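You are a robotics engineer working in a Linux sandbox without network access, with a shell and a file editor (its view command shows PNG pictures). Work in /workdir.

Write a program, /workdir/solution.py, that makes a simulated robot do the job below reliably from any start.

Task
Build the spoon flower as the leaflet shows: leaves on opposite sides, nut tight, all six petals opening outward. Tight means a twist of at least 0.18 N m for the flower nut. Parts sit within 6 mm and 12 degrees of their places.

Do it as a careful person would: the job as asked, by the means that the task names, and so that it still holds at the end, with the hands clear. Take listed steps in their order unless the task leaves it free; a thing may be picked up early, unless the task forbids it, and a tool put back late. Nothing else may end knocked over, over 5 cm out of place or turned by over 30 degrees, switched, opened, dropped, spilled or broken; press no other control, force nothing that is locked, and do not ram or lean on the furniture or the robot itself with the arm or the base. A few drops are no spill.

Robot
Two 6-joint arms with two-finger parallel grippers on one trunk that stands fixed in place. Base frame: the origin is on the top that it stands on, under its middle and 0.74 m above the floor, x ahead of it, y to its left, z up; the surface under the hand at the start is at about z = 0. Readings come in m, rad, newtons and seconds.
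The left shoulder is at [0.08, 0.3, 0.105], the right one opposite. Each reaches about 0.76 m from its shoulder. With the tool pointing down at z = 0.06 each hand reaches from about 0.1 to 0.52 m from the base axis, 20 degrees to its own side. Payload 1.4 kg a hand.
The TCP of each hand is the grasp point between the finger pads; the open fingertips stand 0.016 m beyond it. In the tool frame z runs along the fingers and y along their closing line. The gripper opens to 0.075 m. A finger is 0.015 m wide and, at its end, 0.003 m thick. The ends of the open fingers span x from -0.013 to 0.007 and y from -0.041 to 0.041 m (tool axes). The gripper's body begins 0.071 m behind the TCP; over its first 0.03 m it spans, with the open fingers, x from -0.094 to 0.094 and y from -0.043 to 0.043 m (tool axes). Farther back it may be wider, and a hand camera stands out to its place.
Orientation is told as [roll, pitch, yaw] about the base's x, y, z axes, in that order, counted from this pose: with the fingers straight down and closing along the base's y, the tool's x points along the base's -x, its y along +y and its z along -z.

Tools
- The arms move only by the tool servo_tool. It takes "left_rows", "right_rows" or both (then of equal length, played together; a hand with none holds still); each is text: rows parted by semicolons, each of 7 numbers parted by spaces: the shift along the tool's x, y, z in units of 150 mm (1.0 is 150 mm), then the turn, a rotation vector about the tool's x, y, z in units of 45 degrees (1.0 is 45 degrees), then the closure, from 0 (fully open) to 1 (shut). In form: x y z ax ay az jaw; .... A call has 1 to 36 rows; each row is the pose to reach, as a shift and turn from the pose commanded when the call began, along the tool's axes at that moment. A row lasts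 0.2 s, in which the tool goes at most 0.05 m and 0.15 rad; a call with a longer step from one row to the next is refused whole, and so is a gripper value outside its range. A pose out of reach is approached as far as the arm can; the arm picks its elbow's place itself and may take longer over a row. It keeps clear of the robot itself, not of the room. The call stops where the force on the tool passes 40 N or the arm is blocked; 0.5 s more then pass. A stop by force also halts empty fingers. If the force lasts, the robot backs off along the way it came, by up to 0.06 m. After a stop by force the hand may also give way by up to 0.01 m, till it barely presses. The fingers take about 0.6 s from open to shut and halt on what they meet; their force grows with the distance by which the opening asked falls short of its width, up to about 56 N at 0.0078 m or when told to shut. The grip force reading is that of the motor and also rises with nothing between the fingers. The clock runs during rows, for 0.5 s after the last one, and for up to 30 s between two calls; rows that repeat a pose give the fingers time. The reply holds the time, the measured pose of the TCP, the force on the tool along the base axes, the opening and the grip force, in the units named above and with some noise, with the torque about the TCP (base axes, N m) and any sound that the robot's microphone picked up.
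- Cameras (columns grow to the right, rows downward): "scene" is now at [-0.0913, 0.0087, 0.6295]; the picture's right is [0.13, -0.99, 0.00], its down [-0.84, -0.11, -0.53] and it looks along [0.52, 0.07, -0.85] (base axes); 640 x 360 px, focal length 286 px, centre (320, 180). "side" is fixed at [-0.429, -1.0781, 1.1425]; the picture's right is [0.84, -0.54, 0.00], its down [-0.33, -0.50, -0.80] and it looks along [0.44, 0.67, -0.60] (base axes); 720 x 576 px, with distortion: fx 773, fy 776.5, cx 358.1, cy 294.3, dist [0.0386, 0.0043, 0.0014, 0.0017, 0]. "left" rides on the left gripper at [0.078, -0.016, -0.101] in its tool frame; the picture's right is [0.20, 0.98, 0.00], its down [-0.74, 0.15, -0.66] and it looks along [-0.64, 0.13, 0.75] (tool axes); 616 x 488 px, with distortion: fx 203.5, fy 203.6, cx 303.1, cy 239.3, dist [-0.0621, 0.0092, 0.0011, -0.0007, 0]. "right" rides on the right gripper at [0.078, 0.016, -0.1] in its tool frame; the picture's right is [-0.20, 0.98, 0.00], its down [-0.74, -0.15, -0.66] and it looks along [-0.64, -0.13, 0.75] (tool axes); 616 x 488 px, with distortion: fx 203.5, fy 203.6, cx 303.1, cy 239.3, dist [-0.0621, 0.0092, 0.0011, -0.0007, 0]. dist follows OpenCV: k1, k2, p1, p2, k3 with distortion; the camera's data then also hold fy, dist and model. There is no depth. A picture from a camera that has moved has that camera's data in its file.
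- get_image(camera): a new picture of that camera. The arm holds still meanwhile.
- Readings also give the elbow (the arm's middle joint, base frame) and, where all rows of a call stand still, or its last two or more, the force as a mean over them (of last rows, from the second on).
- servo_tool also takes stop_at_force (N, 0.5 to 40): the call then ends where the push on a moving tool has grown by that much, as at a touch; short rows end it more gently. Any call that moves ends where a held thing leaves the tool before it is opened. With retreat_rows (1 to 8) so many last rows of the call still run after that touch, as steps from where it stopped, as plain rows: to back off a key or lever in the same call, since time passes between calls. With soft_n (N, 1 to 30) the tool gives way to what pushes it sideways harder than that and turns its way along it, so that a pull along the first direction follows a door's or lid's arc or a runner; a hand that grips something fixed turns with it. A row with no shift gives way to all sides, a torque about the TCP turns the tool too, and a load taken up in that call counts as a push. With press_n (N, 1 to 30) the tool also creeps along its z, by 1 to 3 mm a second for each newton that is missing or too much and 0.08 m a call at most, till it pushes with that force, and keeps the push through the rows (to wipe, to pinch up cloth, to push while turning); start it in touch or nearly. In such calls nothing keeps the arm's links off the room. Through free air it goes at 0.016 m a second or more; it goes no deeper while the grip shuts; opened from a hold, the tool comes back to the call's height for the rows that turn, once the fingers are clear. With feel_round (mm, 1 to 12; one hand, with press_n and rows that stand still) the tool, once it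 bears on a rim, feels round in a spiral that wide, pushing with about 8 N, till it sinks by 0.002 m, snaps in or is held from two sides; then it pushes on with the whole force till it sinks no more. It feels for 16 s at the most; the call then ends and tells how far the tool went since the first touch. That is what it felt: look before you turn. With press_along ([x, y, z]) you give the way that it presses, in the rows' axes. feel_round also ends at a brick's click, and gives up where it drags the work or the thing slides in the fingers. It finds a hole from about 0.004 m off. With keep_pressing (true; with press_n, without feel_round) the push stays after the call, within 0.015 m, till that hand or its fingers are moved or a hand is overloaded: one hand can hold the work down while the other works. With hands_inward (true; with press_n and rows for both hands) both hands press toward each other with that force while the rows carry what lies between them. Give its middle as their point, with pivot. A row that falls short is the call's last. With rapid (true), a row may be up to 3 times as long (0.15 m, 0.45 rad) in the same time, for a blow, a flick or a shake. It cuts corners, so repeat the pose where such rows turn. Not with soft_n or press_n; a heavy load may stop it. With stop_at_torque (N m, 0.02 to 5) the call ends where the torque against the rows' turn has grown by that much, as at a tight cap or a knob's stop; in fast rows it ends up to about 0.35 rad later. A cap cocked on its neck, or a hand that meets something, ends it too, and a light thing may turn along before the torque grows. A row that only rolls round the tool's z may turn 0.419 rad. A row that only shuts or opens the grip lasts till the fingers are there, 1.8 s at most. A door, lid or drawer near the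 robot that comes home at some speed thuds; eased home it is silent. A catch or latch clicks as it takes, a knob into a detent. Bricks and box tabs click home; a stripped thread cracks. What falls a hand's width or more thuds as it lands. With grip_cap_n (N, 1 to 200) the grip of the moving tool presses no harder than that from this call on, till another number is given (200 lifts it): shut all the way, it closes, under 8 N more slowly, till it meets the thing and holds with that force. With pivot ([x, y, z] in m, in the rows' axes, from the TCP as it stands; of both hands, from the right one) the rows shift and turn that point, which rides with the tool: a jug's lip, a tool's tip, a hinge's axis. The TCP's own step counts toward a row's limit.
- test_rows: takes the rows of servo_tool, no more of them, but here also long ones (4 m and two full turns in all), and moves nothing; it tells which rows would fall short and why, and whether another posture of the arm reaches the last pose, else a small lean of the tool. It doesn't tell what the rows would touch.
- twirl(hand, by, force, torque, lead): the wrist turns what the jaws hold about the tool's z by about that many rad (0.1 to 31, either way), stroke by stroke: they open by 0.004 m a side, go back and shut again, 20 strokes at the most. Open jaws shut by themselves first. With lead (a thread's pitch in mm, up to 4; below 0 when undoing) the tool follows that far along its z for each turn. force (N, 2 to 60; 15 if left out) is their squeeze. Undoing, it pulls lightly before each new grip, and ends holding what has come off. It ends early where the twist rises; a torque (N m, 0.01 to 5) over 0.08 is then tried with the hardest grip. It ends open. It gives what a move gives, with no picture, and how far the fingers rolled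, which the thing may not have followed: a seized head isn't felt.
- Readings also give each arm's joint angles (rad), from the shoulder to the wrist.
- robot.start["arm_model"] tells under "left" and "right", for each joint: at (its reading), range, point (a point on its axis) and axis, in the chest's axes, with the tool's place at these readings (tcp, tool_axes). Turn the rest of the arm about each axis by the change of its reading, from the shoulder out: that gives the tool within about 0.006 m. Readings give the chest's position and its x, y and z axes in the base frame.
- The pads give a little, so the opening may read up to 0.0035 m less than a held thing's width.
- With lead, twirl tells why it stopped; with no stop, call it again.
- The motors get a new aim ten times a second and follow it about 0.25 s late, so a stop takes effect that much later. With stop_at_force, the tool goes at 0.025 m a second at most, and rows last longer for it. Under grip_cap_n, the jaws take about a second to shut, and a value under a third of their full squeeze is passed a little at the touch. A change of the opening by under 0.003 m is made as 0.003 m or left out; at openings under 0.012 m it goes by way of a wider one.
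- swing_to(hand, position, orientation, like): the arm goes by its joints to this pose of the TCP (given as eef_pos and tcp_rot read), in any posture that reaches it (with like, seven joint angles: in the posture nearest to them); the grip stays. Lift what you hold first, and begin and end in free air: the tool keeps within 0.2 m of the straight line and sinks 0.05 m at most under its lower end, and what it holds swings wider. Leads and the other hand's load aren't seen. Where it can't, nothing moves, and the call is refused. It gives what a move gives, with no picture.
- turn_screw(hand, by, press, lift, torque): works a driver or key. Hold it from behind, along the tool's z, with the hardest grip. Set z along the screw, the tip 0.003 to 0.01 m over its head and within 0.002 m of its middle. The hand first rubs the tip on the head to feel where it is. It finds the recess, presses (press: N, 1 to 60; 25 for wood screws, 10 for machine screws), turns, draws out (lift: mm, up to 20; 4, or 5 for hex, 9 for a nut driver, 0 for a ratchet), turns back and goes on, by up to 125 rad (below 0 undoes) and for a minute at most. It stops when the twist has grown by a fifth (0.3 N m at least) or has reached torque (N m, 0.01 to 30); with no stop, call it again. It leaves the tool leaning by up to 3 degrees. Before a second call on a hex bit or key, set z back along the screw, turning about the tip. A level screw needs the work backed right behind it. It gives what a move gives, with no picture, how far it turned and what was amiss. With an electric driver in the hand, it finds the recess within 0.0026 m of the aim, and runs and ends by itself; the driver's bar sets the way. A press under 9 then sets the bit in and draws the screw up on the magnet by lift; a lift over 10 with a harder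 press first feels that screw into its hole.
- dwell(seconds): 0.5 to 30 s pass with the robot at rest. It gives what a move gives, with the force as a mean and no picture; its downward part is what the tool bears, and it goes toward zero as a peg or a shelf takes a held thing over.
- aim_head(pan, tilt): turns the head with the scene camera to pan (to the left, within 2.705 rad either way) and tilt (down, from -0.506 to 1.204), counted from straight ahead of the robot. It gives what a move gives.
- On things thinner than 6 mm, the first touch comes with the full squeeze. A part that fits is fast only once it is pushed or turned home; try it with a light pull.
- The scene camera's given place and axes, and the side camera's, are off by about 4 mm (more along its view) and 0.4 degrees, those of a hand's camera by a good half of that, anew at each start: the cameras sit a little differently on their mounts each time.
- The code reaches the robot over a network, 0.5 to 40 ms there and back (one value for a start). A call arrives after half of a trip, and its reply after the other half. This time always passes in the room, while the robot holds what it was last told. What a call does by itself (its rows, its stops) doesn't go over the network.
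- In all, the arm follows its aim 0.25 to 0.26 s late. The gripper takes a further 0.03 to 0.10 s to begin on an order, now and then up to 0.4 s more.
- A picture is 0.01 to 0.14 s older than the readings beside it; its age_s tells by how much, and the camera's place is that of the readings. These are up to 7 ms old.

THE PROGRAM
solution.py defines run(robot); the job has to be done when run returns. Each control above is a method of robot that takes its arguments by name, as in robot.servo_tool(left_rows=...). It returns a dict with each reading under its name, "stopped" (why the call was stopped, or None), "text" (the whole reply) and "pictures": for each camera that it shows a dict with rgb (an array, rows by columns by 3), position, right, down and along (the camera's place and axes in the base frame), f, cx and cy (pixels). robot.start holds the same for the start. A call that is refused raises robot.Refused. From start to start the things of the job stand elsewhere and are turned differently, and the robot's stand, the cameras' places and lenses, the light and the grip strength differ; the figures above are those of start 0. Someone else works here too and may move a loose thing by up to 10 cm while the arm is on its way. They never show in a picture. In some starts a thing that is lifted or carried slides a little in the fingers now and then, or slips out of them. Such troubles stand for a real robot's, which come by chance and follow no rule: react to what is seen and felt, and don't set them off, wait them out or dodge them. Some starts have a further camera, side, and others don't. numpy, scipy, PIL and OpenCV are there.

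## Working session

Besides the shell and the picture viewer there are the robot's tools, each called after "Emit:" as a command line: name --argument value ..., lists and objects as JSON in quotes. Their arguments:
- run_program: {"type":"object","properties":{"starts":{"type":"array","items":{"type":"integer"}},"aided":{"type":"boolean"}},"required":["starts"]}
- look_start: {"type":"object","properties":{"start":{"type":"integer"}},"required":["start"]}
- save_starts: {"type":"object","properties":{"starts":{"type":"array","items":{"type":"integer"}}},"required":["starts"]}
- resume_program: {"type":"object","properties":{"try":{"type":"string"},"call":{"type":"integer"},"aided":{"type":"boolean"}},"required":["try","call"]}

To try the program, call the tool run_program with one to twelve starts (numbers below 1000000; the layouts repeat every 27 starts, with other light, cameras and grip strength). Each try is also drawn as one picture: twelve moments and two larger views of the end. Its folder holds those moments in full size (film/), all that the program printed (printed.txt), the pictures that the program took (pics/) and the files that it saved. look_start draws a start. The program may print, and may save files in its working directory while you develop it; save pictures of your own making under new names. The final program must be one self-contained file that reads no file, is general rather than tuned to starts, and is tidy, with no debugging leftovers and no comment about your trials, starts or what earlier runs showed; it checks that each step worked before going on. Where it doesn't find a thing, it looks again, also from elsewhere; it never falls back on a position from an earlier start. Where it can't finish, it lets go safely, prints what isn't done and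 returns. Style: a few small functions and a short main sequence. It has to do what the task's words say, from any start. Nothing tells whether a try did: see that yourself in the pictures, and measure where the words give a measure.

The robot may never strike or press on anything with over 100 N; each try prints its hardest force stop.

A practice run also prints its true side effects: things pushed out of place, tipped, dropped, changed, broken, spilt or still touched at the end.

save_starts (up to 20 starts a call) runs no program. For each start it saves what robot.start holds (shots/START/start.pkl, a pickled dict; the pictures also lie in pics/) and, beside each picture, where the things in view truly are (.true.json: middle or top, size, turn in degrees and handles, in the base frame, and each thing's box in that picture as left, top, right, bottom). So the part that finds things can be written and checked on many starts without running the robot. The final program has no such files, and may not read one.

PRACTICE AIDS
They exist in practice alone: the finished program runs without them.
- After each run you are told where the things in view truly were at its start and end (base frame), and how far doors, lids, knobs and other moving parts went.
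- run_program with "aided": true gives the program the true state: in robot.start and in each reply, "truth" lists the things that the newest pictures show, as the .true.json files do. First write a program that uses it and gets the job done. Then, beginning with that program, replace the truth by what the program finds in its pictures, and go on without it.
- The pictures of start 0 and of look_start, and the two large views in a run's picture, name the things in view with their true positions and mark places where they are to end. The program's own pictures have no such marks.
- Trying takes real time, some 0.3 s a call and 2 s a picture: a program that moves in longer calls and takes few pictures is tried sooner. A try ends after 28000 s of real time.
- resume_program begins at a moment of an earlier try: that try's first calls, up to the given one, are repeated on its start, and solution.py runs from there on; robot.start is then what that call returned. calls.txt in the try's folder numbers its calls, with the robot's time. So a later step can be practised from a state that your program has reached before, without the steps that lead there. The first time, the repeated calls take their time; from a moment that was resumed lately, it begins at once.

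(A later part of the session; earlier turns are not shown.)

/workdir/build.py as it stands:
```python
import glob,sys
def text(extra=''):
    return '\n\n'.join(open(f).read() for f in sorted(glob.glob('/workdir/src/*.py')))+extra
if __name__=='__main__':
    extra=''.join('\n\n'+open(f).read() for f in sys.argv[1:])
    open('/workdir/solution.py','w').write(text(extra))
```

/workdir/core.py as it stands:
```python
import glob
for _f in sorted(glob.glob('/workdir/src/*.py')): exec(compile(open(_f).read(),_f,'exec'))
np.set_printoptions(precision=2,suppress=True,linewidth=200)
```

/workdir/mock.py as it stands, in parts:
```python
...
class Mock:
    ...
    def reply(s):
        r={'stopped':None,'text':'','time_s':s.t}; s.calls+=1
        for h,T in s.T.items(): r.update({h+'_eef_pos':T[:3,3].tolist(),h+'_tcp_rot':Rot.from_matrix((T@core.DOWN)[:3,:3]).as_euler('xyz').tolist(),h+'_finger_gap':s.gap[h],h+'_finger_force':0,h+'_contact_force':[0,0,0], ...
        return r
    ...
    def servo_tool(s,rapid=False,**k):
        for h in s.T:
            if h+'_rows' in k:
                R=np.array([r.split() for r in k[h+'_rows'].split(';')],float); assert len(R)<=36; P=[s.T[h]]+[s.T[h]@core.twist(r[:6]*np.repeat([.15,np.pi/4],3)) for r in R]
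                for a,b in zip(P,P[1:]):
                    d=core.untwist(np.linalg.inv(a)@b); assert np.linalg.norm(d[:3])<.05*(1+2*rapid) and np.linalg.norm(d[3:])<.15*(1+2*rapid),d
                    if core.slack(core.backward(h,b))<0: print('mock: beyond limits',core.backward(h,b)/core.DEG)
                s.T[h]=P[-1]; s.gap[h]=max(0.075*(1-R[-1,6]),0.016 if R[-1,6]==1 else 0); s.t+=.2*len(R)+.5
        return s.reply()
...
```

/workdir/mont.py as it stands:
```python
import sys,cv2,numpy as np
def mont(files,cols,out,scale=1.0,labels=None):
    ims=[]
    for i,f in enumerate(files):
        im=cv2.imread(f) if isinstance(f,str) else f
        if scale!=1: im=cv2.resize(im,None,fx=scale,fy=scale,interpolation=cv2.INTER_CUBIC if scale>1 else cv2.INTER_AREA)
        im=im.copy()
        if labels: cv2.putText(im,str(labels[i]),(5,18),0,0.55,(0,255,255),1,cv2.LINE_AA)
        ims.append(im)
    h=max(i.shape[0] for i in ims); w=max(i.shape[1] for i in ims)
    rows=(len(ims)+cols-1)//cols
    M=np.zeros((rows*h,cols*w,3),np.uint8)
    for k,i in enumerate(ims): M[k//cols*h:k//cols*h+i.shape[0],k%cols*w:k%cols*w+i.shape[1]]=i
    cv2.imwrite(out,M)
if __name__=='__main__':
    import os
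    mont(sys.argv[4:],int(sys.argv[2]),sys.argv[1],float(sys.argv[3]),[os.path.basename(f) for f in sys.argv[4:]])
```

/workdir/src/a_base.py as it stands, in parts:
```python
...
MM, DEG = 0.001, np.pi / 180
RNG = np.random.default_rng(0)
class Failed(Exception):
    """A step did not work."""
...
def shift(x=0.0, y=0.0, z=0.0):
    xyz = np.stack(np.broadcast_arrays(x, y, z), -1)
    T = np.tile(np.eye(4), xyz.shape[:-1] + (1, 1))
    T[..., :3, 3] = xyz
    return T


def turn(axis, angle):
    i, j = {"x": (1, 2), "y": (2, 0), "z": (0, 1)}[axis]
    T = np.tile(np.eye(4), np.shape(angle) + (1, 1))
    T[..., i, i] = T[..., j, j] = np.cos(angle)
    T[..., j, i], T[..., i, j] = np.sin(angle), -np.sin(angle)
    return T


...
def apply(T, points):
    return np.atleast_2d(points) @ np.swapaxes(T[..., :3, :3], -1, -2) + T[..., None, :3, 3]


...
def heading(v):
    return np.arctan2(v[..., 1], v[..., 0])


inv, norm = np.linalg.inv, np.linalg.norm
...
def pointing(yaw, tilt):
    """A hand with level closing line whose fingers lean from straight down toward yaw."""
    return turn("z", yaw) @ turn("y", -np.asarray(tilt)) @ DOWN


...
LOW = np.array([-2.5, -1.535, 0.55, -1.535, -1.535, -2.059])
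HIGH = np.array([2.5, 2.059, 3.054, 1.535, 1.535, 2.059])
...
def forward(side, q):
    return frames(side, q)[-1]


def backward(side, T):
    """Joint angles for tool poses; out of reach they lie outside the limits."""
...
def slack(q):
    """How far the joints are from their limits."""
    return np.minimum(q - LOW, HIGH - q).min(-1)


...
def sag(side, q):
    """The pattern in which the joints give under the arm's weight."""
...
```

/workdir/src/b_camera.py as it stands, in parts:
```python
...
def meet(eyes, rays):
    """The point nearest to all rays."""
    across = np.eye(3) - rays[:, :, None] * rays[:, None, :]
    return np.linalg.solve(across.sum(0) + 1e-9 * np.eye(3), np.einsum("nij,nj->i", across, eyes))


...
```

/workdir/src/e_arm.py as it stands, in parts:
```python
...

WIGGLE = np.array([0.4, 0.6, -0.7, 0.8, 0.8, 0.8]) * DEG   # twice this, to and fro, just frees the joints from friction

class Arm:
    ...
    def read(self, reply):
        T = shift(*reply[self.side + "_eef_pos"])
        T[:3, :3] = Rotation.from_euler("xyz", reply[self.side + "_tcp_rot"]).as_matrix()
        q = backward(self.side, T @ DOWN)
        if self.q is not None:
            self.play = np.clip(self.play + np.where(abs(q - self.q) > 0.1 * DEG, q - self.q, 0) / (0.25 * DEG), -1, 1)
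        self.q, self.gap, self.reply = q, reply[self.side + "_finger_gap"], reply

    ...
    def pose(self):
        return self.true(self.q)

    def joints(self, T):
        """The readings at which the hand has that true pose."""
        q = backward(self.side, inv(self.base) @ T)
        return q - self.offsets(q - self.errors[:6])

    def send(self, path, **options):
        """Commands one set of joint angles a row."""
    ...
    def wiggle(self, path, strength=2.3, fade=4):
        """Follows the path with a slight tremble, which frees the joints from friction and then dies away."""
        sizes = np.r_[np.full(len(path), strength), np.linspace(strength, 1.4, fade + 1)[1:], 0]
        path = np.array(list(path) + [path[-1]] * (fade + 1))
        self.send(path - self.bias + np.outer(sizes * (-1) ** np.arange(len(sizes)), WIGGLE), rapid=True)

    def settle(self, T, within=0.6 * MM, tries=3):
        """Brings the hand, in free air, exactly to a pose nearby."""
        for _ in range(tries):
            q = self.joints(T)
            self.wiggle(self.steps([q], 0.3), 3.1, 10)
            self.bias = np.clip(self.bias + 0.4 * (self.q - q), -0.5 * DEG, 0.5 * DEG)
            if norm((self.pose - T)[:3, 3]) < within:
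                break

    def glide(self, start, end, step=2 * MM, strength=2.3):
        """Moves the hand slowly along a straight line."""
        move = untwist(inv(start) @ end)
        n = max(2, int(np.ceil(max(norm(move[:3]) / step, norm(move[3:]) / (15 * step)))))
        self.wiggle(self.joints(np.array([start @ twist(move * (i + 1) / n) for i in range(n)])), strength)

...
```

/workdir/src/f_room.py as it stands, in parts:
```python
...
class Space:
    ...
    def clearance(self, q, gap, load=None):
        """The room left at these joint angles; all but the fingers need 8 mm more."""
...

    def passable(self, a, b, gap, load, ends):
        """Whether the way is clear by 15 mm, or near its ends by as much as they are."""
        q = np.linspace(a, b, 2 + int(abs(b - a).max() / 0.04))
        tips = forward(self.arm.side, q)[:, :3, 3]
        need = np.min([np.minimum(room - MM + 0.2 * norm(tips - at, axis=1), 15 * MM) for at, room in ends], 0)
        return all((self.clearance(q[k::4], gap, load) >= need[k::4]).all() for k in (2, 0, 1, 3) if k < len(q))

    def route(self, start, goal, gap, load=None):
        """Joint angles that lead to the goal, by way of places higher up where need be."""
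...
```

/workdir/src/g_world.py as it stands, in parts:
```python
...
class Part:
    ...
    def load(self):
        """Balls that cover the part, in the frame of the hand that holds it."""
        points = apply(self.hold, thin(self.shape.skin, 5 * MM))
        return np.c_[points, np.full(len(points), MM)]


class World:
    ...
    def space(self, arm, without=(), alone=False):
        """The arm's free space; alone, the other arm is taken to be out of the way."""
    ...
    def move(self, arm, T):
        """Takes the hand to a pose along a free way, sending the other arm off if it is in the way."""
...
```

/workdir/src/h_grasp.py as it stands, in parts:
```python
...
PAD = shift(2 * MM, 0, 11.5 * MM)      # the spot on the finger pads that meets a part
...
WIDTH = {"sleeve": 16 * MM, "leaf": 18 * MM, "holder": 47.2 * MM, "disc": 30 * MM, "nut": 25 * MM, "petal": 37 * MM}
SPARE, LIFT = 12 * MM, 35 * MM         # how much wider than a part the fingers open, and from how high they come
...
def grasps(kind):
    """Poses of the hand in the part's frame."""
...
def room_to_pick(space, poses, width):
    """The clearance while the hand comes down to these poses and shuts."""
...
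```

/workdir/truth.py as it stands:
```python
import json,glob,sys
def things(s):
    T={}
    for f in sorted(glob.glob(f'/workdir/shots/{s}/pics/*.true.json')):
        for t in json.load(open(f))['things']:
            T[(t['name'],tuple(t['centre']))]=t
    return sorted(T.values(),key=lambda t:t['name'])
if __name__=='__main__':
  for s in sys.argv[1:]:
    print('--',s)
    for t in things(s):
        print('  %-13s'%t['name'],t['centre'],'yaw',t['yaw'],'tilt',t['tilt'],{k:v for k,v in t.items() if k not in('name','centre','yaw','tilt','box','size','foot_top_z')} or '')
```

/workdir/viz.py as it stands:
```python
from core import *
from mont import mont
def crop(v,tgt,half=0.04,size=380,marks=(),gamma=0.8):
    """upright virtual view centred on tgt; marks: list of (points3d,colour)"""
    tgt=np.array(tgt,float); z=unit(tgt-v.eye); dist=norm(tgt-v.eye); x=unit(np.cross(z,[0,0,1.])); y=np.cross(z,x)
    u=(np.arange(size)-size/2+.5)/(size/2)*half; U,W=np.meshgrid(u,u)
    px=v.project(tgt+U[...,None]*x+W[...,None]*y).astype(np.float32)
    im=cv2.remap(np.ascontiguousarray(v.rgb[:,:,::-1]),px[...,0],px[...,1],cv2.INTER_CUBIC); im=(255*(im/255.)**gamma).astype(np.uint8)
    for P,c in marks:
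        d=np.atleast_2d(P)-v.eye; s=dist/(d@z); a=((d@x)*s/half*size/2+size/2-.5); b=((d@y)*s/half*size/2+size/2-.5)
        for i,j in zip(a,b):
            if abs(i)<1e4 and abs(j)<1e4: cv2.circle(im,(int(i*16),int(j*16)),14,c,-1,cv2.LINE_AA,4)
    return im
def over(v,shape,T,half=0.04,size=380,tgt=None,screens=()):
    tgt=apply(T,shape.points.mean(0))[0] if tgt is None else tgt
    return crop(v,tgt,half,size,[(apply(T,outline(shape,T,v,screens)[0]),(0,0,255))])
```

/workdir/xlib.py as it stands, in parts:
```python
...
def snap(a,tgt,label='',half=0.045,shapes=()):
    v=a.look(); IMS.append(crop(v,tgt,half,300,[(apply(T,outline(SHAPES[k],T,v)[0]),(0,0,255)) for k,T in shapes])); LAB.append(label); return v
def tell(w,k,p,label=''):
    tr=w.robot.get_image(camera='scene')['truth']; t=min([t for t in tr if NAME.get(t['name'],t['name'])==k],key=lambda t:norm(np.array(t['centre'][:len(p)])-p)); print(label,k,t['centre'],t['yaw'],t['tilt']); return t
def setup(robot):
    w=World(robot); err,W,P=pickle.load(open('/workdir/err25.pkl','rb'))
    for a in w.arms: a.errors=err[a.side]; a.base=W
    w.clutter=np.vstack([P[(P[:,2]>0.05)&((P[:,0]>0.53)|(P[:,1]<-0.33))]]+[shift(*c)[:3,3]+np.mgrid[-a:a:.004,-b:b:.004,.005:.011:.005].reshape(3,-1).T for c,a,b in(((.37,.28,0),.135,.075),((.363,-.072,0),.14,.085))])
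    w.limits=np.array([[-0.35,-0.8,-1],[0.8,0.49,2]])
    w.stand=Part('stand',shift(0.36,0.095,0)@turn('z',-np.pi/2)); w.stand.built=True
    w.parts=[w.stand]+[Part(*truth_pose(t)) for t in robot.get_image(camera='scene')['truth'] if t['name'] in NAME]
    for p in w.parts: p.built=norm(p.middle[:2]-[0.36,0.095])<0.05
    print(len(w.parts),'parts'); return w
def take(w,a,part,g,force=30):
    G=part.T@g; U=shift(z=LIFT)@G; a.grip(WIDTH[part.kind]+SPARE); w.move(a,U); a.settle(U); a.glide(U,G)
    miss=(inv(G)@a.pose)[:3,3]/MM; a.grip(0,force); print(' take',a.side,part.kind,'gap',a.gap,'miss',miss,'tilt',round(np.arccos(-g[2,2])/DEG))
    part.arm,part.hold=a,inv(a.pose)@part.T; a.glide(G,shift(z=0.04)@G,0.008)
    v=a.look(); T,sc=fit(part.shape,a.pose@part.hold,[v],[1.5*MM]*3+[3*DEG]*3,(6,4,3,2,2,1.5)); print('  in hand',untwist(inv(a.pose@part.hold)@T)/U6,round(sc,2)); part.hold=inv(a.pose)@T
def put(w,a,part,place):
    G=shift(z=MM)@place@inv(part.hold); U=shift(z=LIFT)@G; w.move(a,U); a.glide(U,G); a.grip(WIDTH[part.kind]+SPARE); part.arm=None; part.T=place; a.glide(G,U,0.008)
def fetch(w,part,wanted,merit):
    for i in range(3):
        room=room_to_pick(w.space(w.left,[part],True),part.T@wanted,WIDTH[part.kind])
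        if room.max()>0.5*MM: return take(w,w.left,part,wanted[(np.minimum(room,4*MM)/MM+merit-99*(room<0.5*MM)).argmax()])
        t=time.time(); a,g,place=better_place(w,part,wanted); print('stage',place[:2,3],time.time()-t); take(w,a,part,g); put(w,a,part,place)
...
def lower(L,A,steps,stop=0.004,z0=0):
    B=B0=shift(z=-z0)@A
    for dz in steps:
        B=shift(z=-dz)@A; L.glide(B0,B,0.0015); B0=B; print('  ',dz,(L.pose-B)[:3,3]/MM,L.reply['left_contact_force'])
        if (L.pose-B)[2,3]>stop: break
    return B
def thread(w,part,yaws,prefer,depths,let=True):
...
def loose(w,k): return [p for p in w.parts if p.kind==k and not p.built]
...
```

```bash
cd /workdir; python3 - <<'E'
from core import *
for r,z,tilt in ((0.6,0.12,50),(0.48,0.12,20),(0.3,0.22,35),(0.42,0.22,35),(0.3,0.02,0),(0.18,0.02,0)):
    q=backward('left',shift(0.06,0.3,z)@shift(r)@pointing(0,tilt*DEG)); print(r,z,q/DEG,sag('left',q)/DEG/np.array([1,.05,.1,.25,.7,1]))
s=open('src/e_arm.py').read()
s=s.replace('''        self.send(path - self.bias + np.outer(sizes * (-1) ** np.arange(len(sizes)), WIGGLE), rapid=True)''','''        size = WIGGLE + [0, abs(sag(self.side, path[-1])[1]), 0, 0, 0, 0]     # a loaded shoulder has more friction
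        self.send(path - self.bias + np.outer(sizes * (-1) ** np.arange(len(sizes)), size), rapid=True)''')
s=s.replace('np.array([0.4, 0.6, -0.7,','np.array([0.4, 0.42, -0.7,')
s=s.replace('-0.5 * DEG, 0.5 * DEG)','-0.7 * DEG, 0.7 * DEG)')
open('src/e_arm.py','w').write(s)
s=open('xlib.py').read()
s=s.replace('a.settle(U); a.glide(U,G)\n','a.settle(U,1.5*MM); N=shift(z=0.008)@G; a.glide(U,N,0.004); a.settle(N,1.5*MM,5); a.glide(N,G)\n    if norm((a.pose-G)[:3,3])>2*MM: a.settle(G,2*MM,4)\n')
open('xlib.py','w').write(s)
E
cat > x1.py <<'E'
def main(w,L,R):
    thread(w,loose(w,'holder')[0],np.arange(30,360,60),25,(0.012,0.025,0.035))
    thread(w,loose(w,'disc')[0],np.arange(0,360,10),25,(0.012,0.018))
E
python3 build.py xlib.py x1.py; timeout 300 python3 mock.py 25 2>&1| tail -2
```

```text
0.6 0.12 [ 0.   40.67 62.44 26.89 -0.    0.  ] [ 0.   12.02  6.47  1.3   0.    0.  ]
0.48 0.12 [ 0.   41.06 49.71 69.23 -0.    0.  ] [ 0.   11.14  5.54  0.5   0.    0.  ]
0.3 0.22 [  0.   -13.34  98.58  59.76  -0.     0.  ] [0.   3.87 5.83 0.93 0.   0.  ]
0.42 0.22 [ 0.   12.9  72.45 59.65 -0.    0.  ] [0.   7.74 5.84 0.93 0.   0.  ]
0.3 0.02 [  0.    19.84 105.59  54.57  -0.     0.  ] [ 0.    7.58  4.69 -0.12  0.    0.  ]
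0.18 0.02 [  0.    -5.24 134.27  50.96  -0.     0.  ] [ 0.    3.78  4.56 -0.12  0.    0.  ]
    raise Failed(f"no free way for the {side} arm")
<run_path>.Failed: no free way for the right arm
```

```bash
cd /workdir; timeout 300 python3 mock.py 25 2>&1| grep -v '\^' | tail -32 | cut -c1-170
```

```text
   peck [0 0] lag -0.0 [-0.03  0.03]
   0.025 [-0.03  0.03 -0.02] [0, 0, 0]
   0.035 [-0.03  0.03 -0.02] [0, 0, 0]
 holder [0.315, -0.252, 0.009] -32.0 0
stage [0.28 0.05] 0.7328841686248779
Traceback (most recent call last):
  File "/workdir/solution.py", line 734, in move
    way = self.space(arm).route(arm.q, goal, arm.gap, load)
  File "/workdir/solution.py", line 683, in route
    raise Failed(f"no free way for the {side} arm")
<run_path>.Failed: no free way for the right arm

During handling of the above exception, another exception occurred:

Traceback (most recent call last):
  File "/workdir/mock.py", line 34, in <module>
    m=Mock(int(sys.argv[1])); t=time.time(); runpy.run_path('/workdir/solution.py')['run'](m); print('calls',m.calls,'sim',m.t,'real',time.time()-t)
  File "/workdir/solution.py", line 891, in run
    try: main(w,w.left,w.right)
  File "/workdir/solution.py", line 898, in main
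    thread(w,loose(w,'disc')[0],np.arange(0,360,10),25,(0.012,0.018))
  File "/workdir/solution.py", line 882, in thread
    fetch(w,part,g[ok],sc.max(0)[ok]); q=L.joints(P@inv(part.hold)); P=P[(np.minimum(slack(q)/DEG,8)-abs(q[...,4])/DEG*0.02).argmax()]
  File "/workdir/solution.py", line 864, in fetch
    t=time.time(); a,g,place=better_place(w,part,wanted); print('stage',place[:2,3],time.time()-t); take(w,a,part,g); put(w,a,part,place)
  File "/workdir/solution.py", line 853, in take
    G=part.T@g; U=shift(z=LIFT)@G; a.grip(WIDTH[part.kind]+SPARE); w.move(a,U); a.settle(U,1.5*MM); N=shift(z=0.008)@G; a.glide(U,N,0.004); a.settle(N,1.5*MM,5); a.glide(
  File "/workdir/solution.py", line 737, in move
    way = self.space(arm).route(arm.q, goal, arm.gap, load)
  File "/workdir/solution.py", line 683, in route
    raise Failed(f"no free way for the {side} arm")
<run_path>.Failed: no free way for the right arm
```

Emit:
resume_program --try "022_start25" --call 161 --aided true

```text
start 25: the program crashed; ended at 416 s after 35 calls; force stops 0; side effects: none; picture: runs/028_start25/film.png
truly, at the start (base frame, m): stem sleeve middle [0.086, 0.112, 0.018], turned 22.0 degrees; stem sleeve middle [0.141, 0.072, 0.018], turned -142.0 degrees; stem sleeve middle [0.304, -0.023, 0.028], turned 31.0 degrees; spoon leaf middle [0.197, 0.145, 0.012], turned 96.0 degrees; spoon leaf middle [0.434, -0.151, 0.022], turned 9.0 degrees; petal holder middle [0.315, -0.252, 0.009], turned -32.0 degrees; centre disc middle [0.519, -0.215, 0.004], turned -156.0 degrees; spoon petal middle [0.496, 0.159, 0.003], turned -26.0 degrees; spoon petal middle [0.246, 0.361, 0.007], turned 100.0 degrees; spoon petal middle [0.519, 0.287, 0.004], turned 118.0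 degrees; spoon petal middle [0.389, 0.23, 0.011], turned 91.0 degrees; spoon petal middle [0.431, 0.383, 0.003], turned 166.0 degrees; spoon petal middle [0.452, 0.284, 0.013], turned -15.0 degrees; flower nut middle [0.462, 0.095, 0.013], turned -166.0 degrees; spool nut middle [0.38, -0.4, 0.098], turned -90.0 degrees; petal board middle [0.37, 0.28, 0.012], turned -90.0 degrees
truly, at the end (base frame, m): stem sleeve middle [0.359, 0.095, 0.134], turned 149.0 degrees; stem sleeve middle [0.359, 0.095, 0.086], turned -79.0 degrees; stem sleeve middle [0.359, 0.095, 0.038], turned 59.0 degrees; spoon leaf middle [0.326, 0.115, 0.127], turned 150.0 degrees; spoon leaf middle [0.393, 0.076, 0.079], turned -30.0 degrees; petal holder middle [0.36, 0.095, 0.161], turned -30.0 degrees; centre disc middle [0.519, -0.215, 0.004], turned -156.0 degrees; spoon petal middle [0.496, 0.159, 0.003], turned -26.0 degrees; spoon petal middle [0.246, 0.361, 0.007], turned 100.0 degrees; spoon petal middle [0.519, 0.287, 0.004], turned 118.0 degrees; spoon petal middle [0.389, 0.23, 0.011], turned 91.0 degrees; spoon petal middle [0.431, 0.383, 0.003], turned 166.0 degrees; spoon petal middle [0.452, 0.284, 0.013], turned -15.0 degrees; flower nut middle [0.462, 0.095, 0.013], turned -166.0 degrees; spool nut middle [0.38, -0.4, 0.098], turned -90.0 degrees; roller guard middle [0.368, -0.53, 0.106], turned -90.0 degrees
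15 parts
 take left holder gap 0.0479 miss [-0.93 -0.22 -1.22] tilt 40
  in hand [-1.23  0.77  0.14 -0.79 -1.71 -0.28] 0.41
   peck [0 0] lag 0.4 [-0.18  0.43]
   0.025 [-0.61  0.26 -0.59] [1.3, -0.3, -0.8]
   0.035 [-0.23  0.76 -0.58] [0.5, -0.6, -0.6]
 holder [0.36, 0.095, 0.161] -30.0 0
stage [0.26 0.09] 0.3889424800872803
Traceback (most recent call last):
  File "solution.py", line 734, in move
    way = self.space(arm).route(arm.q, goal, arm.gap, load)
  File "solution.py", line 683, in route
    raise Failed(f"no free way for the {side} arm")
<run_path>.Failed: no free way for the right arm

During handling of the above exception, another exception occurred:

Traceback (most recent call last):
  File "solution.py", line 891, in run
    try: main(w,w.left,w.right)
         ~~~~^^^^^^^^^^^^^^^^^^
  File "solution.py", line 898, in main
    thread(w,loose(w,'disc')[0],np.arange(0,360,10),25,(0.012,0.018))
    ~~~~~~^^^^^^^^^^^^^^^^^^^^^^^^^^^^^^^^^^^^^^^^^^^^^^^^^^^^^^^^^^^
  File "solution.py", line 882, in thread
    fetch(w,part,g[ok],sc.max(0)[ok]); q=L.joints(P@inv(part.hold)); P=P[(np.minimum(slack(q)/DEG,8)-abs(q[...,4])/DEG*0.02).argmax()]
    ~~~~~^^^^^^^^^^^^^^^^^^^^^^^^^^^^
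  File "solution.py", line 864, in fetch
    t=time.time(); a,g,place=better_place(w,part,wanted); print('stage',place[:2,3],time.time()-t); take(w,a,part,g); put(w,a,part,place)
                                                                                                    ~~~~^^^^^^^^^^^^
  File "solution.py", line 853, in take
    G=part.T@g; U=shift(z=LIFT)@G; a.grip(WIDTH[part.kind]+SPARE); w.move(a,U); a.settle(U,1.5*MM); N=shift(z=0.008)@G; a.glide(U,N,0.004); a.settle(N,1.5*MM,5); a.glide(N,G)
                                                                   ~~~~~~^^^^^
  File "solution.py", line 737, in move
    way = self.space(arm).route(arm.q, goal, arm.gap, load)
  File "solution.py", line 683, in route
    raise Failed(f"no free way for the {side} arm")
<run_path>.Failed: no free way for the right arm
```

```bash
cd /workdir; cat > t11.py <<'E'
from core import *
import mock,time
exec(open('xlib.py').read())
m=mock.Mock(25); w=setup(m); R=w.right; part=loose(w,'disc')[0]
sp=w.space(R,[part],True); g=grasps('disc'); room=room_to_pick(sp,part.T@g,0.03); print((room>0.001).sum(),len(g))
sp=w.space(R); print('start',sp.clearance(R.q,0.042),R.q/DEG)
for i in np.flatnonzero(room>0.001)[::12]:
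    q=R.joints(shift(z=LIFT)@part.T@g[i]); t=time.time()
    try: n=len(sp.route(R.q,q,0.042))
    except Failed: n=None
    print(q/DEG,sp.clearance(q,0.042).round(4),n,round(time.time()-t,2))
E
python3 t11.py
```

```text
15 parts
16 270
start -0.007471255234212458 [ 0.48 25.22 73.82 81.23 -0.69  0.71]
[19.97 37.08 74.16 58.94 38.53 76.85] 0.0094 3 0.95
[  3.6   28.87  86.87  41.19 -29.27 -51.15] 0.0011 None 3.34
```

```bash
cd /workdir; python3 - <<'E'
s=open('src/f_room.py').read()
s=s[:s.index('    def passable(')]+'''    def advance(self, a, b, gap, load, ends, margin):
        """How far the straight way between joint angles stays clear by the margin, or near its ends by what they have."""
        q = np.linspace(a, b, 2 + int(abs(b - a).max() / 0.04))
        tips = forward(self.arm.side, q)[:, :3, 3]
        need = np.min([np.minimum(room - MM + 12 * margin * norm(tips - at, axis=1), margin) for at, room in ends], 0)
        for first in range(0, len(q), 12):
            tight = np.flatnonzero(self.clearance(q[first:first + 12], gap, load) < need[first:first + 12])
            if len(tight):
                return q[max(0, first + tight[0] - 2)]
        return b

    def route(self, start, goal, gap, load=None):
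        """Joint angles that lead to the goal: two trees of free ways grow, mostly upward, till they meet."""
        side, pair = self.arm.side, np.array([start, goal])
        ends = list(zip(forward(side, pair)[:, :3, 3], self.clearance(pair, gap, load)))
        for margin in 15 * MM, 8 * MM, 2 * MM:
            advance = functools.partial(self.advance, gap=gap, load=load, ends=ends, margin=margin)
            trees, new = [[[start]], [[goal]]], [start]
            for attempt in range(200):
                grown, facing = trees[attempt % 2], trees[1 - attempt % 2]
                if attempt:
                    way = grown[RNG.integers(len(grown)) * RNG.integers(2)]
                    raised = shift(*RNG.normal(0, 0.02 + attempt * 5e-4, 2), RNG.uniform(0.02, 0.2)) @ forward(side, way[-1])
                    aim = np.clip(backward(side, raised) + RNG.normal(0, attempt * 3e-3, 6), LOW + 0.1, HIGH - 0.1)
                    new = way + [advance(way[-1], aim)]
                    if norm(new[-1] - way[-1]) < 0.05:
                        continue
                    grown.append(new)
                rest = min(facing, key=lambda way: norm(way[-1] - new[-1]))
                end = advance(rest[-1], new[-1])
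                if end is new[-1]:
                    way = (new + rest[::-1])[::1 - 2 * (attempt % 2)]
                    for i in range(len(way)):
                        far = next((k for k in range(len(way) - 1, i + 1, -1) if advance(way[i], way[k]) is way[k]), i + 1)
                        del way[i + 1:far]
                    return way[1:]
                if norm(end - rest[-1]) > 0.05:
                    facing.append(rest + [end])
        raise Failed(f"no free way for the {side} arm")
'''
open('src/f_room.py','w').write(s)
E
sed -i 's/\[::12\]/[::2]/' t11.py; python3 t11.py
```

```text
15 parts
16 270
start -0.007471255234212458 [ 0.48 25.22 73.82 81.23 -0.69  0.71]
[19.97 37.08 74.16 58.94 38.53 76.85] 0.0094 3 0.87
[ 12.4   17.75 106.97  14.16   7.36   9.46] 0.016 3 0.59
[  9.94  17.35 107.67  13.15  -1.9   -1.71] 0.0265 3 0.82
[  8.09  21.25  99.72  23.2   -9.67 -13.31] 0.0066 3 2.71
[  5.26  19.81 103.59  18.89 -19.8  -24.66] 0.0021 4 1.88
[  6.93  34.15  76.12  52.24 -20.51 -50.55] 0.0016 3 6.6
[  3.6   28.87  86.87  41.19 -29.27 -51.15] 0.0011 3 6.08
[  2.77  33.48  79.07  51.64 -33.21 -65.36] 0.005 3 7.78
```

```bash
cd /workdir; cat > x1.py <<'E'
def main(w,L,R):
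    thread(w,loose(w,'disc')[0],np.arange(0,360,10),25,(0.012,0.018))
    nut=loose(w,'nut')[0]; g=grasps('nut'); tilt=np.arccos(-g[:,2,2])/DEG; g=g[abs(tilt-25)<1]
    fetch(w,nut,g,np.zeros(len(g)))
    yaw=heading((L.pose@nut.hold@inv(nut.hold))[:3,2])
    H=inv(nut.hold); rad=heading(np.array([0.30,-0.205]))
    P=shift(0.3595,0.095,0.194)@turn('z',rad+55*DEG-heading(H[:3,2])); A=P@H; w.move(L,shift(z=0.012)@A); L.settle(A)
    snap(L,P[:3,3],'nut',shapes=[('nut',L.pose@nut.hold),('stand',w.stand.T)]); tell(w,'nut',P[:3,3])
    B=lower(L,A,(0.004,0.007,0.010,0.013),0.01); snap(L,P[:3,3],'low'); tell(w,'nut',P[:3,3]); print(L.reply['text'])
E
python3 build.py xlib.py x1.py; timeout 300 python3 mock.py 25 2>&1| tail -2; tail -4 runs/028_start25/calls.txt
```

```text
    raise Failed(f"the {arm.side} arm has no room where it is to go")
<run_path>.Failed: the left arm has no room where it is to go
193 405.7 s get_image
194 408.3 s servo_tool
195 409.9 s servo_tool
196 416.0 s servo_tool
```

```bash
cd /workdir; cat > t12.py <<'E'
from core import *
# nut: slack as function of heading offset and tilt, for several stem distances
for r in (0.25,0.3,0.36,0.42):
  for tilt in (15,20,25,30,35,40):
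    psi=np.arange(-90,91,15)*DEG
    T=shift(0.06+r,0.3,0.19+0.019+0.008)@pointing(psi,tilt*DEG)@inv(PAD); print(r,tilt,(slack(backward('left',T))/DEG).round()[6:])
E
python3 t12.py;  timeout 300 python3 mock.py 25 2>&1| grep -A1 'in main'
```

```text
0.25 15 [  2.   2.   0.  -2.  -5.  -9. -13.]
0.25 20 [  7.   7.   4.   1.  -4.  -9. -14.]
0.25 25 [ 12.  11.   9.   4.  -2.  -9. -16.]
0.25 30 [ 18.  16.  13.   7.  -1.  -9. -18.]
0.25 35 [ 23.  21.  17.   9.   0. -10. -20.]
0.25 40 [ 28.  26.  21.  12.   1. -12. -23.]
0.3 15 [  2.   2.  -0.  -3.  -6. -10. -14.]
0.3 20 [  8.   7.   5.   1.  -4.  -9. -16.]
0.3 25 [ 14.  13.  10.   5.  -1.  -9. -17.]
0.3 30 [ 20.  19.  15.   9.   1.  -9. -18.]
0.3 35 [ 26.  25.  20.  13.   3.  -9. -20.]
0.3 40 [ 32.  30.  25.  16.   4.  -9. -23.]
0.36 15 [ -2.  -3.  -5.  -8. -12. -17. -22.]
0.36 20 [  6.   5.   2.  -2.  -8. -15. -23.]
0.36 25 [ 14.  12.   9.   3.  -4. -14. -24.]
0.36 30 [ 21.  20.  15.   8.  -1. -12. -26.]
0.36 35 [ 28.  26.  22.  13.   2. -12. -27.]
0.36 40 [ 35.  33.  28.  18.   5. -11. -30.]
0.42 15 [-18. -18. -19. -21. -24. -27. -31.]
0.42 20 [ -5.  -6. -12. -19. -23. -27. -32.]
0.42 25 [  8.   6.   2.  -6. -21. -27. -33.]
0.42 30 [ 18.  16.  11.   3. -11. -27. -34.]
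0.42 35 [ 27.  25.  19.  10.  -5. -27. -35.]
0.42 40 [ 35.  33.  27.  17.   1. -27. -37.]
  File "/workdir/solution.py", line 915, in main
    P=shift(0.3595,0.095,0.194)@turn('z',rad+55*DEG-heading(H[:3,2])); A=P@H; w.move(L,shift(z=0.012)@A); L.settle(A)
```

```bash
cd /workdir; sed -i 's/abs(tilt-25)<1/abs(tilt-30)<1/; s/55\*DEG/45*DEG/' x1.py; python3 build.py xlib.py x1.py; timeout 300 python3 mock.py 25 2>&1| tail -2
```

```text
calls 53 sim 115.40000000000005 real 24.574970722198486
```

Emit:
resume_program --try "028_start25" --call 196 --aided true

```text
start 25: the program ran to its end; ended at 633 s after 89 calls; force stops 0; side effects: sf nut is still touched; picture: runs/029_start25/film.png
truly, at the start (base frame, m): stem sleeve middle [0.086, 0.112, 0.018], turned 22.0 degrees; stem sleeve middle [0.141, 0.072, 0.018], turned -142.0 degrees; stem sleeve middle [0.304, -0.023, 0.028], turned 31.0 degrees; spoon leaf middle [0.197, 0.145, 0.012], turned 96.0 degrees; spoon leaf middle [0.434, -0.151, 0.022], turned 9.0 degrees; petal holder middle [0.315, -0.252, 0.009], turned -32.0 degrees; centre disc middle [0.519, -0.215, 0.004], turned -156.0 degrees; spoon petal middle [0.496, 0.159, 0.003], turned -26.0 degrees; spoon petal middle [0.246, 0.361, 0.007], turned 100.0 degrees; spoon petal middle [0.519, 0.287, 0.004], turned 118.0 degrees; spoon petal middle [0.389, 0.23, 0.011], turned 91.0 degrees; spoon petal middle [0.431, 0.383, 0.003], turned 166.0 degrees; spoon petal middle [0.452, 0.284, 0.013], turned -15.0 degrees; flower nut middle [0.462, 0.095, 0.013], turned -166.0 degrees; spool nut middle [0.38, -0.4, 0.098], turned -90.0 degrees; petal board middle [0.37, 0.28, 0.012], turned -90.0 degrees
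truly, at the end (base frame, m): stem sleeve middle [0.359, 0.095, 0.134], turned 149.0 degrees; stem sleeve middle [0.359, 0.095, 0.086], turned -79.0 degrees; stem sleeve middle [0.359, 0.095, 0.038], turned 59.0 degrees; spoon leaf middle [0.326, 0.115, 0.127], turned 150.0 degrees; spoon leaf middle [0.393, 0.076, 0.079], turned -30.0 degrees; petal holder middle [0.36, 0.095, 0.161], turned -30.0 degrees; centre disc middle [0.519, -0.215, 0.004], turned -156.0 degrees; spoon petal middle [0.496, 0.159, 0.003], turned -26.0 degrees; spoon petal middle [0.246, 0.361, 0.007], turned 100.0 degrees; spoon petal middle [0.519, 0.287, 0.004], turned 118.0 degrees; spoon petal middle [0.389, 0.23, 0.011], turned 91.0 degrees; spoon petal middle [0.431, 0.383, 0.003], turned 166.0 degrees; spoon petal middle [0.452, 0.284, 0.013], turned -15.0 degrees; flower nut middle [0.358, 0.093, 0.202], turned -40.0 degrees; flower stand middle [0.36, 0.095, 0.095], turned -90.0 degrees; spool nut middle [0.38, -0.4, 0.098], turned -90.0 degrees
15 parts
stage [0.26 0.09] 0.3875911235809326
 take right disc gap 0.0 miss [-7.24 -2.64 -6.98] tilt 40
  in hand [-0.09  0.06  0.04 -0.54  0.89  0.01] 0.11
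 take left disc gap 0.0 miss [-0.33  1.09 -0.13] tilt 40
  in hand [ 0.3  -0.82  0.08 -1.29  0.29 -0.  ] 0.14
   peck [0 0] lag 4.5 [-0.11 -0.22]
   peck [1.7 0. ] lag 1.9 [ 1.91 -1.07]
   0.018 [ 2.1  -1.11  5.25] [1.6, -1.6, 0.5]
 disc [0.519, -0.215, 0.004] -156.0 0
 take left nut gap 0.0251 miss [-0.76  0.44 -0.85] tilt 30
  in hand [ 1.33  2.44 -0.56 -1.64  0.22 -0.15] 0.68
 nut [0.358, 0.092, 0.207] -39.0 1
   0.004 [-0.62 -0.1  -0.33] [0.7, -1.5, -0.1]
   0.007 [-0.3  -0.13  1.76] [1.9, -3.0, 3.5]
   0.01 [-0.82 -0.2   4.54] [1.9, -1.7, 2.6]
   0.013 [-0.95 -0.16  7.45] [1.4, -2.0, 3.0]
 nut [0.358, 0.093, 0.202] -40.0 2
time_s: 632.6
left_eef_pos: [0.3522, 0.0914, 0.2215]
left_tcp_rot: [-0.003, -0.541, 0.112]
left_contact_force: [1.4, -2.0, 3.0]
left_wrist_torque: [-0.01, 0.05, -0.05]
left_finger_gap: 0.0251
left_finger_force: 26.8
left_joint angles: [0.717, 0.155, 0.0, 1.293, 1.304, 1.957, 0.75]
left_elbow: [0.1059, 0.2599, 0.3661]
right_eef_pos: [0.2745, -0.4005, 0.3428]
right_tcp_rot: [-0.002, -0.792, -0.442]
right_contact_force: [-0.2, 0.1, -0.6]
right_wrist_torque: [-0.07, -0.03, -0.04]
right_finger_gap: 0.0422
right_finger_force: 0.0
right_joint angles: [-0.435, -0.347, 0.0, 1.309, 1.388, 1.578, 0.005]
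right_elbow: [-0.0032, -0.271, 0.3531]
left joints allow a turn about the tool's z of: [2.967, -1.222]
chest position: [0.0002, 0.0001, 0.105]
chest axes: [[1.0, 0.0, 0.0], [0.0, 1.0, 0.0], [0.0, 0.0, 1.0]]
head pan, tilt: [0.01, 1.052]
```

View /workdir/runs/029_start25/film.png

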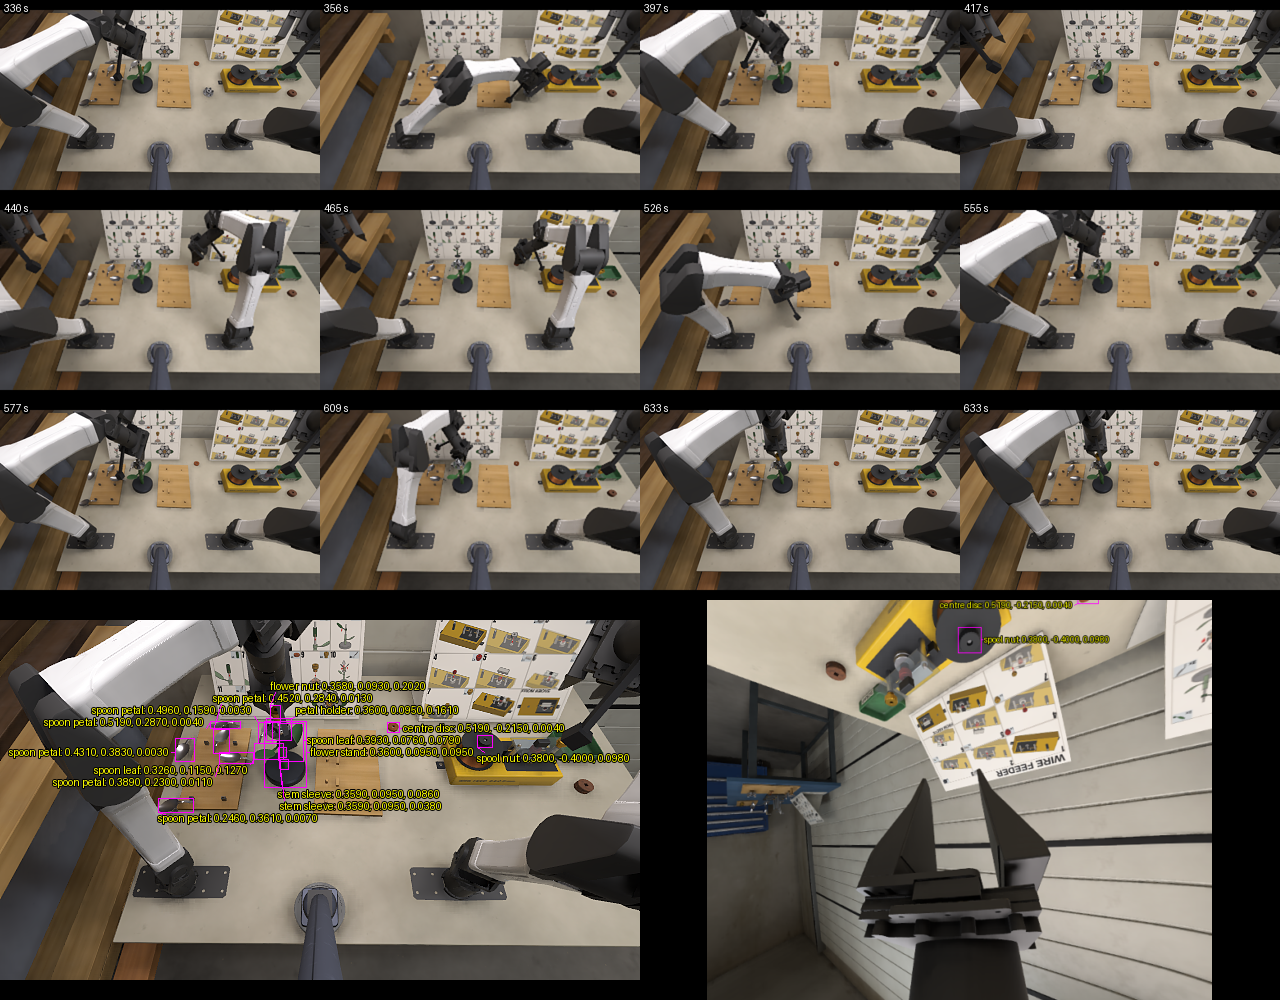

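```bash
cd /workdir; ls runs/029_start25/film runs/029_start25/pics | grep -v json | tr '\n' ' '; sed -n 197,225p runs/029_start25/calls.txt | tr '\n' ';'; python3 - <<'E'
import cv2,glob
from mont import mont
f=sorted(glob.glob('/workdir/runs/029_start25/film/*.png')); a=[cv2.resize(cv2.imread(f[i])[40:240,330:560],None,fx=2.4,fy=2.4,interpolation=cv2.INTER_CUBIC) for i in(4,5)]
r=sorted(glob.glob('/workdir/runs/029_start25/pics/*right.png'))[-1]
mont(a+[cv2.imread(r)[::-1,::-1]],3,'/workdir/v/b.png')
E
```

```text
runs/029_start25/film: 00_336s.png 01_356s.png 02_397s.png 03_417s.png 04_440s.png 05_465s.png 06_526s.png 07_555s.png 08_577s.png 09_609s.png 10_633s.png 11_633s.png  runs/029_start25/pics: 246_scene.png 271_right.png 293_left.png 300_left.png 307_left.png 310_scene.png 325_left.png 331_left.png 332_scene.png 337_left.png 338_scene.png 197 416.7 s swing_to;198 417.4 s swing_to;199 417.5 s get_image;200 418.9 s servo_tool;201 425.7 s servo_tool;202 436.5 s servo_tool;203 439.6 s servo_tool;204 440.8 s servo_tool;205 441.5 s servo_tool;206 444.4 s servo_tool;207 447.4 s servo_tool;208 450.3 s servo_tool;209 453.2 s servo_tool;210 456.1 s servo_tool;211 459.1 s servo_tool;212 462.0 s servo_tool;213 465.0 s servo_tool;214 467.9 s servo_tool;215 470.2 s servo_tool;216 473.2 s servo_tool;217 476.1 s servo_tool;218 479.0 s servo_tool;219 482.0 s servo_tool;220 485.3 s servo_tool;221 488.0 s servo_tool;222 488.1 s get_image;223 497.8 s servo_tool;224 499.9 s servo_tool;225 501.9 s servo_tool;
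```

View /workdir/v/b.png

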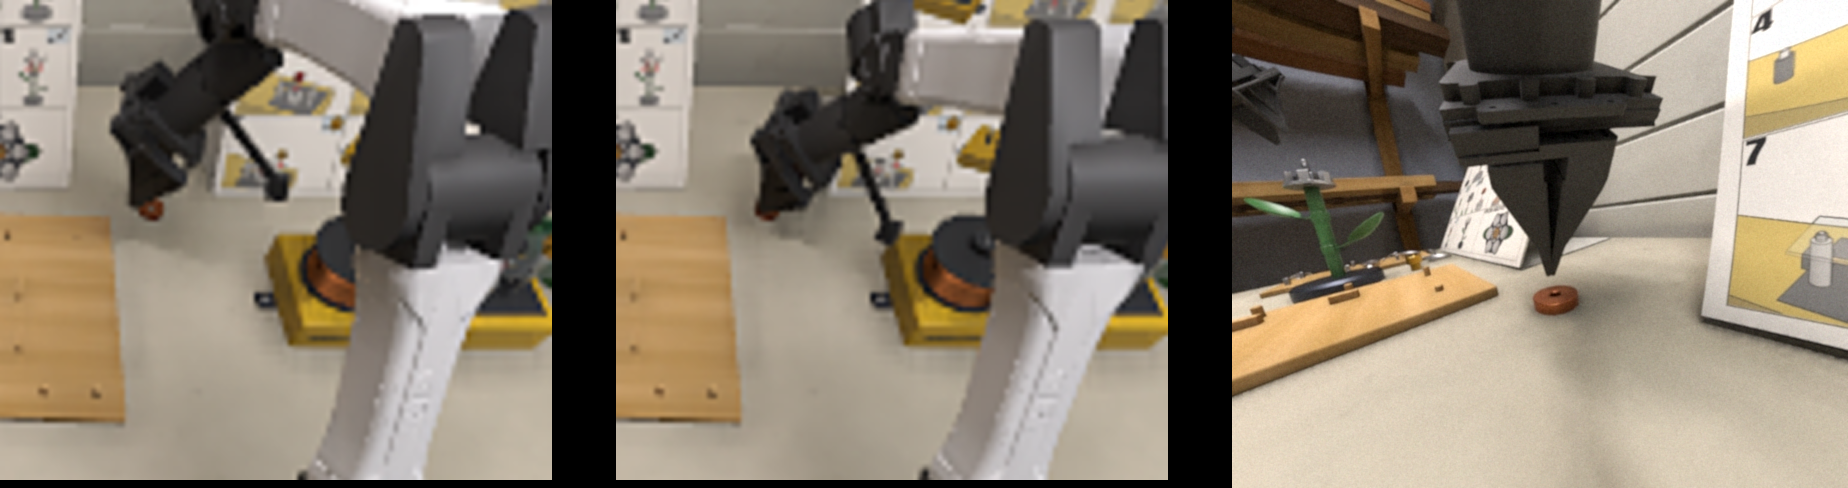

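```bash
cd /workdir; python3 - <<'E'
s=open('xlib.py').read()
s=s.replace("    w.limits=","    w.clutter=np.vstack([w.clutter,np.mgrid[.3:.46:.008,-.62:-.335:.008,0:.05:.008].reshape(3,-1).T])\n    w.limits=")
s=s.replace("round(sc,2)); part.hold=inv(a.pose)@T","round(sc,2))\n    if a.gap<WIDTH[part.kind]-4*MM: raise Failed('missed')")
s=s.replace("part.arm,part.hold=a,inv(a.pose)@part.T;","part.arm,part.hold=a,inv(a.pose)@part.T; part.hold=shift(y=-apply(part.hold,apply(g@PAD,[0,0,0]))[0,1])@part.hold;")
open('xlib.py','w').write(s)
E
python3 build.py xlib.py x1.py; timeout 300 python3 mock.py 25 2>&1| tail -2
```

```text
                                    ^^^^^^^^^^^^^^^^^^^^^^
<run_path>.Failed: missed
```

```bash
cd /workdir; sed -i 's/0.016 if R\[-1,6\]==1 else 0/0.05 if R[-1,6]==1 else 0/' mock.py; timeout 300 python3 mock.py 25 2>&1| tail -2
```

```text
calls 52 sim 111.90000000000005 real 17.42977476119995
```

Emit:
resume_program --try "028_start25" --call 196 --aided true

```text
start 25: the program ran to its end; ended at 629 s after 87 calls; force stops 0; side effects: sf nut is still touched; picture: runs/030_start25/film.png
truly, at the start (base frame, m): stem sleeve middle [0.086, 0.112, 0.018], turned 22.0 degrees; stem sleeve middle [0.141, 0.072, 0.018], turned -142.0 degrees; stem sleeve middle [0.304, -0.023, 0.028], turned 31.0 degrees; spoon leaf middle [0.197, 0.145, 0.012], turned 96.0 degrees; spoon leaf middle [0.434, -0.151, 0.022], turned 9.0 degrees; petal holder middle [0.315, -0.252, 0.009], turned -32.0 degrees; centre disc middle [0.519, -0.215, 0.004], turned -156.0 degrees; spoon petal middle [0.496, 0.159, 0.003], turned -26.0 degrees; spoon petal middle [0.246, 0.361, 0.007], turned 100.0 degrees; spoon petal middle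 [0.519, 0.287, 0.004], turned 118.0 degrees; spoon petal middle [0.389, 0.23, 0.011], turned 91.0 degrees; spoon petal middle [0.431, 0.383, 0.003], turned 166.0 degrees; spoon petal middle [0.452, 0.284, 0.013], turned -15.0 degrees; flower nut middle [0.462, 0.095, 0.013], turned -166.0 degrees; spool nut middle [0.38, -0.4, 0.098], turned -90.0 degrees; petal board middle [0.37, 0.28, 0.012], turned -90.0 degrees
truly, at the end (base frame, m): stem sleeve middle [0.359, 0.095, 0.134], turned 149.0 degrees; stem sleeve middle [0.359, 0.095, 0.086], turned -79.0 degrees; stem sleeve middle [0.359, 0.095, 0.038], turned 59.0 degrees; spoon leaf middle [0.326, 0.115, 0.127], turned 150.0 degrees; spoon leaf middle [0.393, 0.076, 0.079], turned -30.0 degrees; petal holder middle [0.36, 0.095, 0.161], turned -30.0 degrees; centre disc middle [0.36, 0.096, 0.174], turned -89.0 degrees; spoon petal middle [0.496, 0.159, 0.003], turned -26.0 degrees; spoon petal middle [0.246, 0.361, 0.007], turned 100.0 degrees; spoon petal middle [0.519, 0.287, 0.004], turned 118.0 degrees; spoon petal middle [0.389, 0.23, 0.011], turned 91.0 degrees; spoon petal middle [0.431, 0.383, 0.003], turned 166.0 degrees; spoon petal middle [0.452, 0.284, 0.013], turned -15.0 degrees; flower nut middle [0.36, 0.095, 0.198], turned -39.0 degrees; flower stand middle [0.36, 0.095, 0.095], turned -90.0 degrees; spool nut middle [0.38, -0.4, 0.098], turned -90.0 degrees
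15 parts
stage [0.19 0.17] 0.8757328987121582
 take right disc gap 0.031 miss [-0.89 -0.34 -0.78] tilt 25
  in hand [-0.26 -0.33  0.68 -0.25 -0.69  0.05] 0.73
 take left disc gap 0.0307 miss [-0.82  0.25 -0.45] tilt 25
  in hand [-0.38  1.38  0.24  0.27 -0.18  0.08] 0.61
   peck [0 0] lag 3.4 [-1.04  0.51]
   peck [1.7 0. ] lag 3.5 [ 0.03 -0.66]
   peck [0.9 1.5] lag 5.3 [-1.34 -0.01]
   peck [-0.8  1.5] lag -1.1 [-0.43  0.1 ]
   0.018 [ 0.11 -0.14 -0.57] [1.6, -0.3, 0.3]
 disc [0.36, 0.096, 0.174] -89.0 0
 take left nut gap 0.0251 miss [ 0.35  0.11 -0.55] tilt 30
  in hand [ 0.6   2.58 -1.33 -0.93  0.25 -0.2 ] 0.73
 nut [0.36, 0.095, 0.206] -38.0 1
   0.004 [-0.91 -0.17 -1.96] [2.6, -2.4, 1.7]
   0.007 [-1.41 -0.39 -0.77] [1.7, -0.5, -0.6]
   0.01 [-1.23  0.13  2.02] [2.1, -1.7, 1.6]
   0.013 [-1.17  0.15  4.79] [1.3, -2.1, 3.2]
 nut [0.36, 0.095, 0.198] -39.0 0
time_s: 629.0
left_eef_pos: [0.3552, 0.0941, 0.2177]
left_tcp_rot: [-0.017, -0.51, 0.148]
left_contact_force: [1.3, -2.1, 3.2]
left_wrist_torque: [0.12, 0.07, 0.02]
left_finger_gap: 0.0251
left_finger_force: 26.5
left_joint angles: [0.693, 0.171, 0.0, 1.283, 1.318, 1.929, 0.768]
left_elbow: [0.1099, 0.2592, 0.3648]
right_eef_pos: [0.2742, -0.3994, 0.3437]
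right_tcp_rot: [-0.002, -0.791, -0.44]
right_contact_force: [0.3, 0.1, -0.4]
right_wrist_torque: [-0.02, -0.06, -0.03]
right_finger_gap: 0.0419
right_finger_force: 0.0
right_joint angles: [-0.429, -0.346, 0.0, 1.3, 1.395, 1.58, 0.007]
right_elbow: [-0.003, -0.2712, 0.3529]
left joints allow a turn about the tool's z of: [2.967, -1.222]
chest position: [0.0002, 0.0001, 0.105]
chest axes: [[1.0, 0.0, 0.0], [0.0, 1.0, 0.0], [0.0, 0.0, 1.0]]
head pan, tilt: [0.01, 1.052]
```

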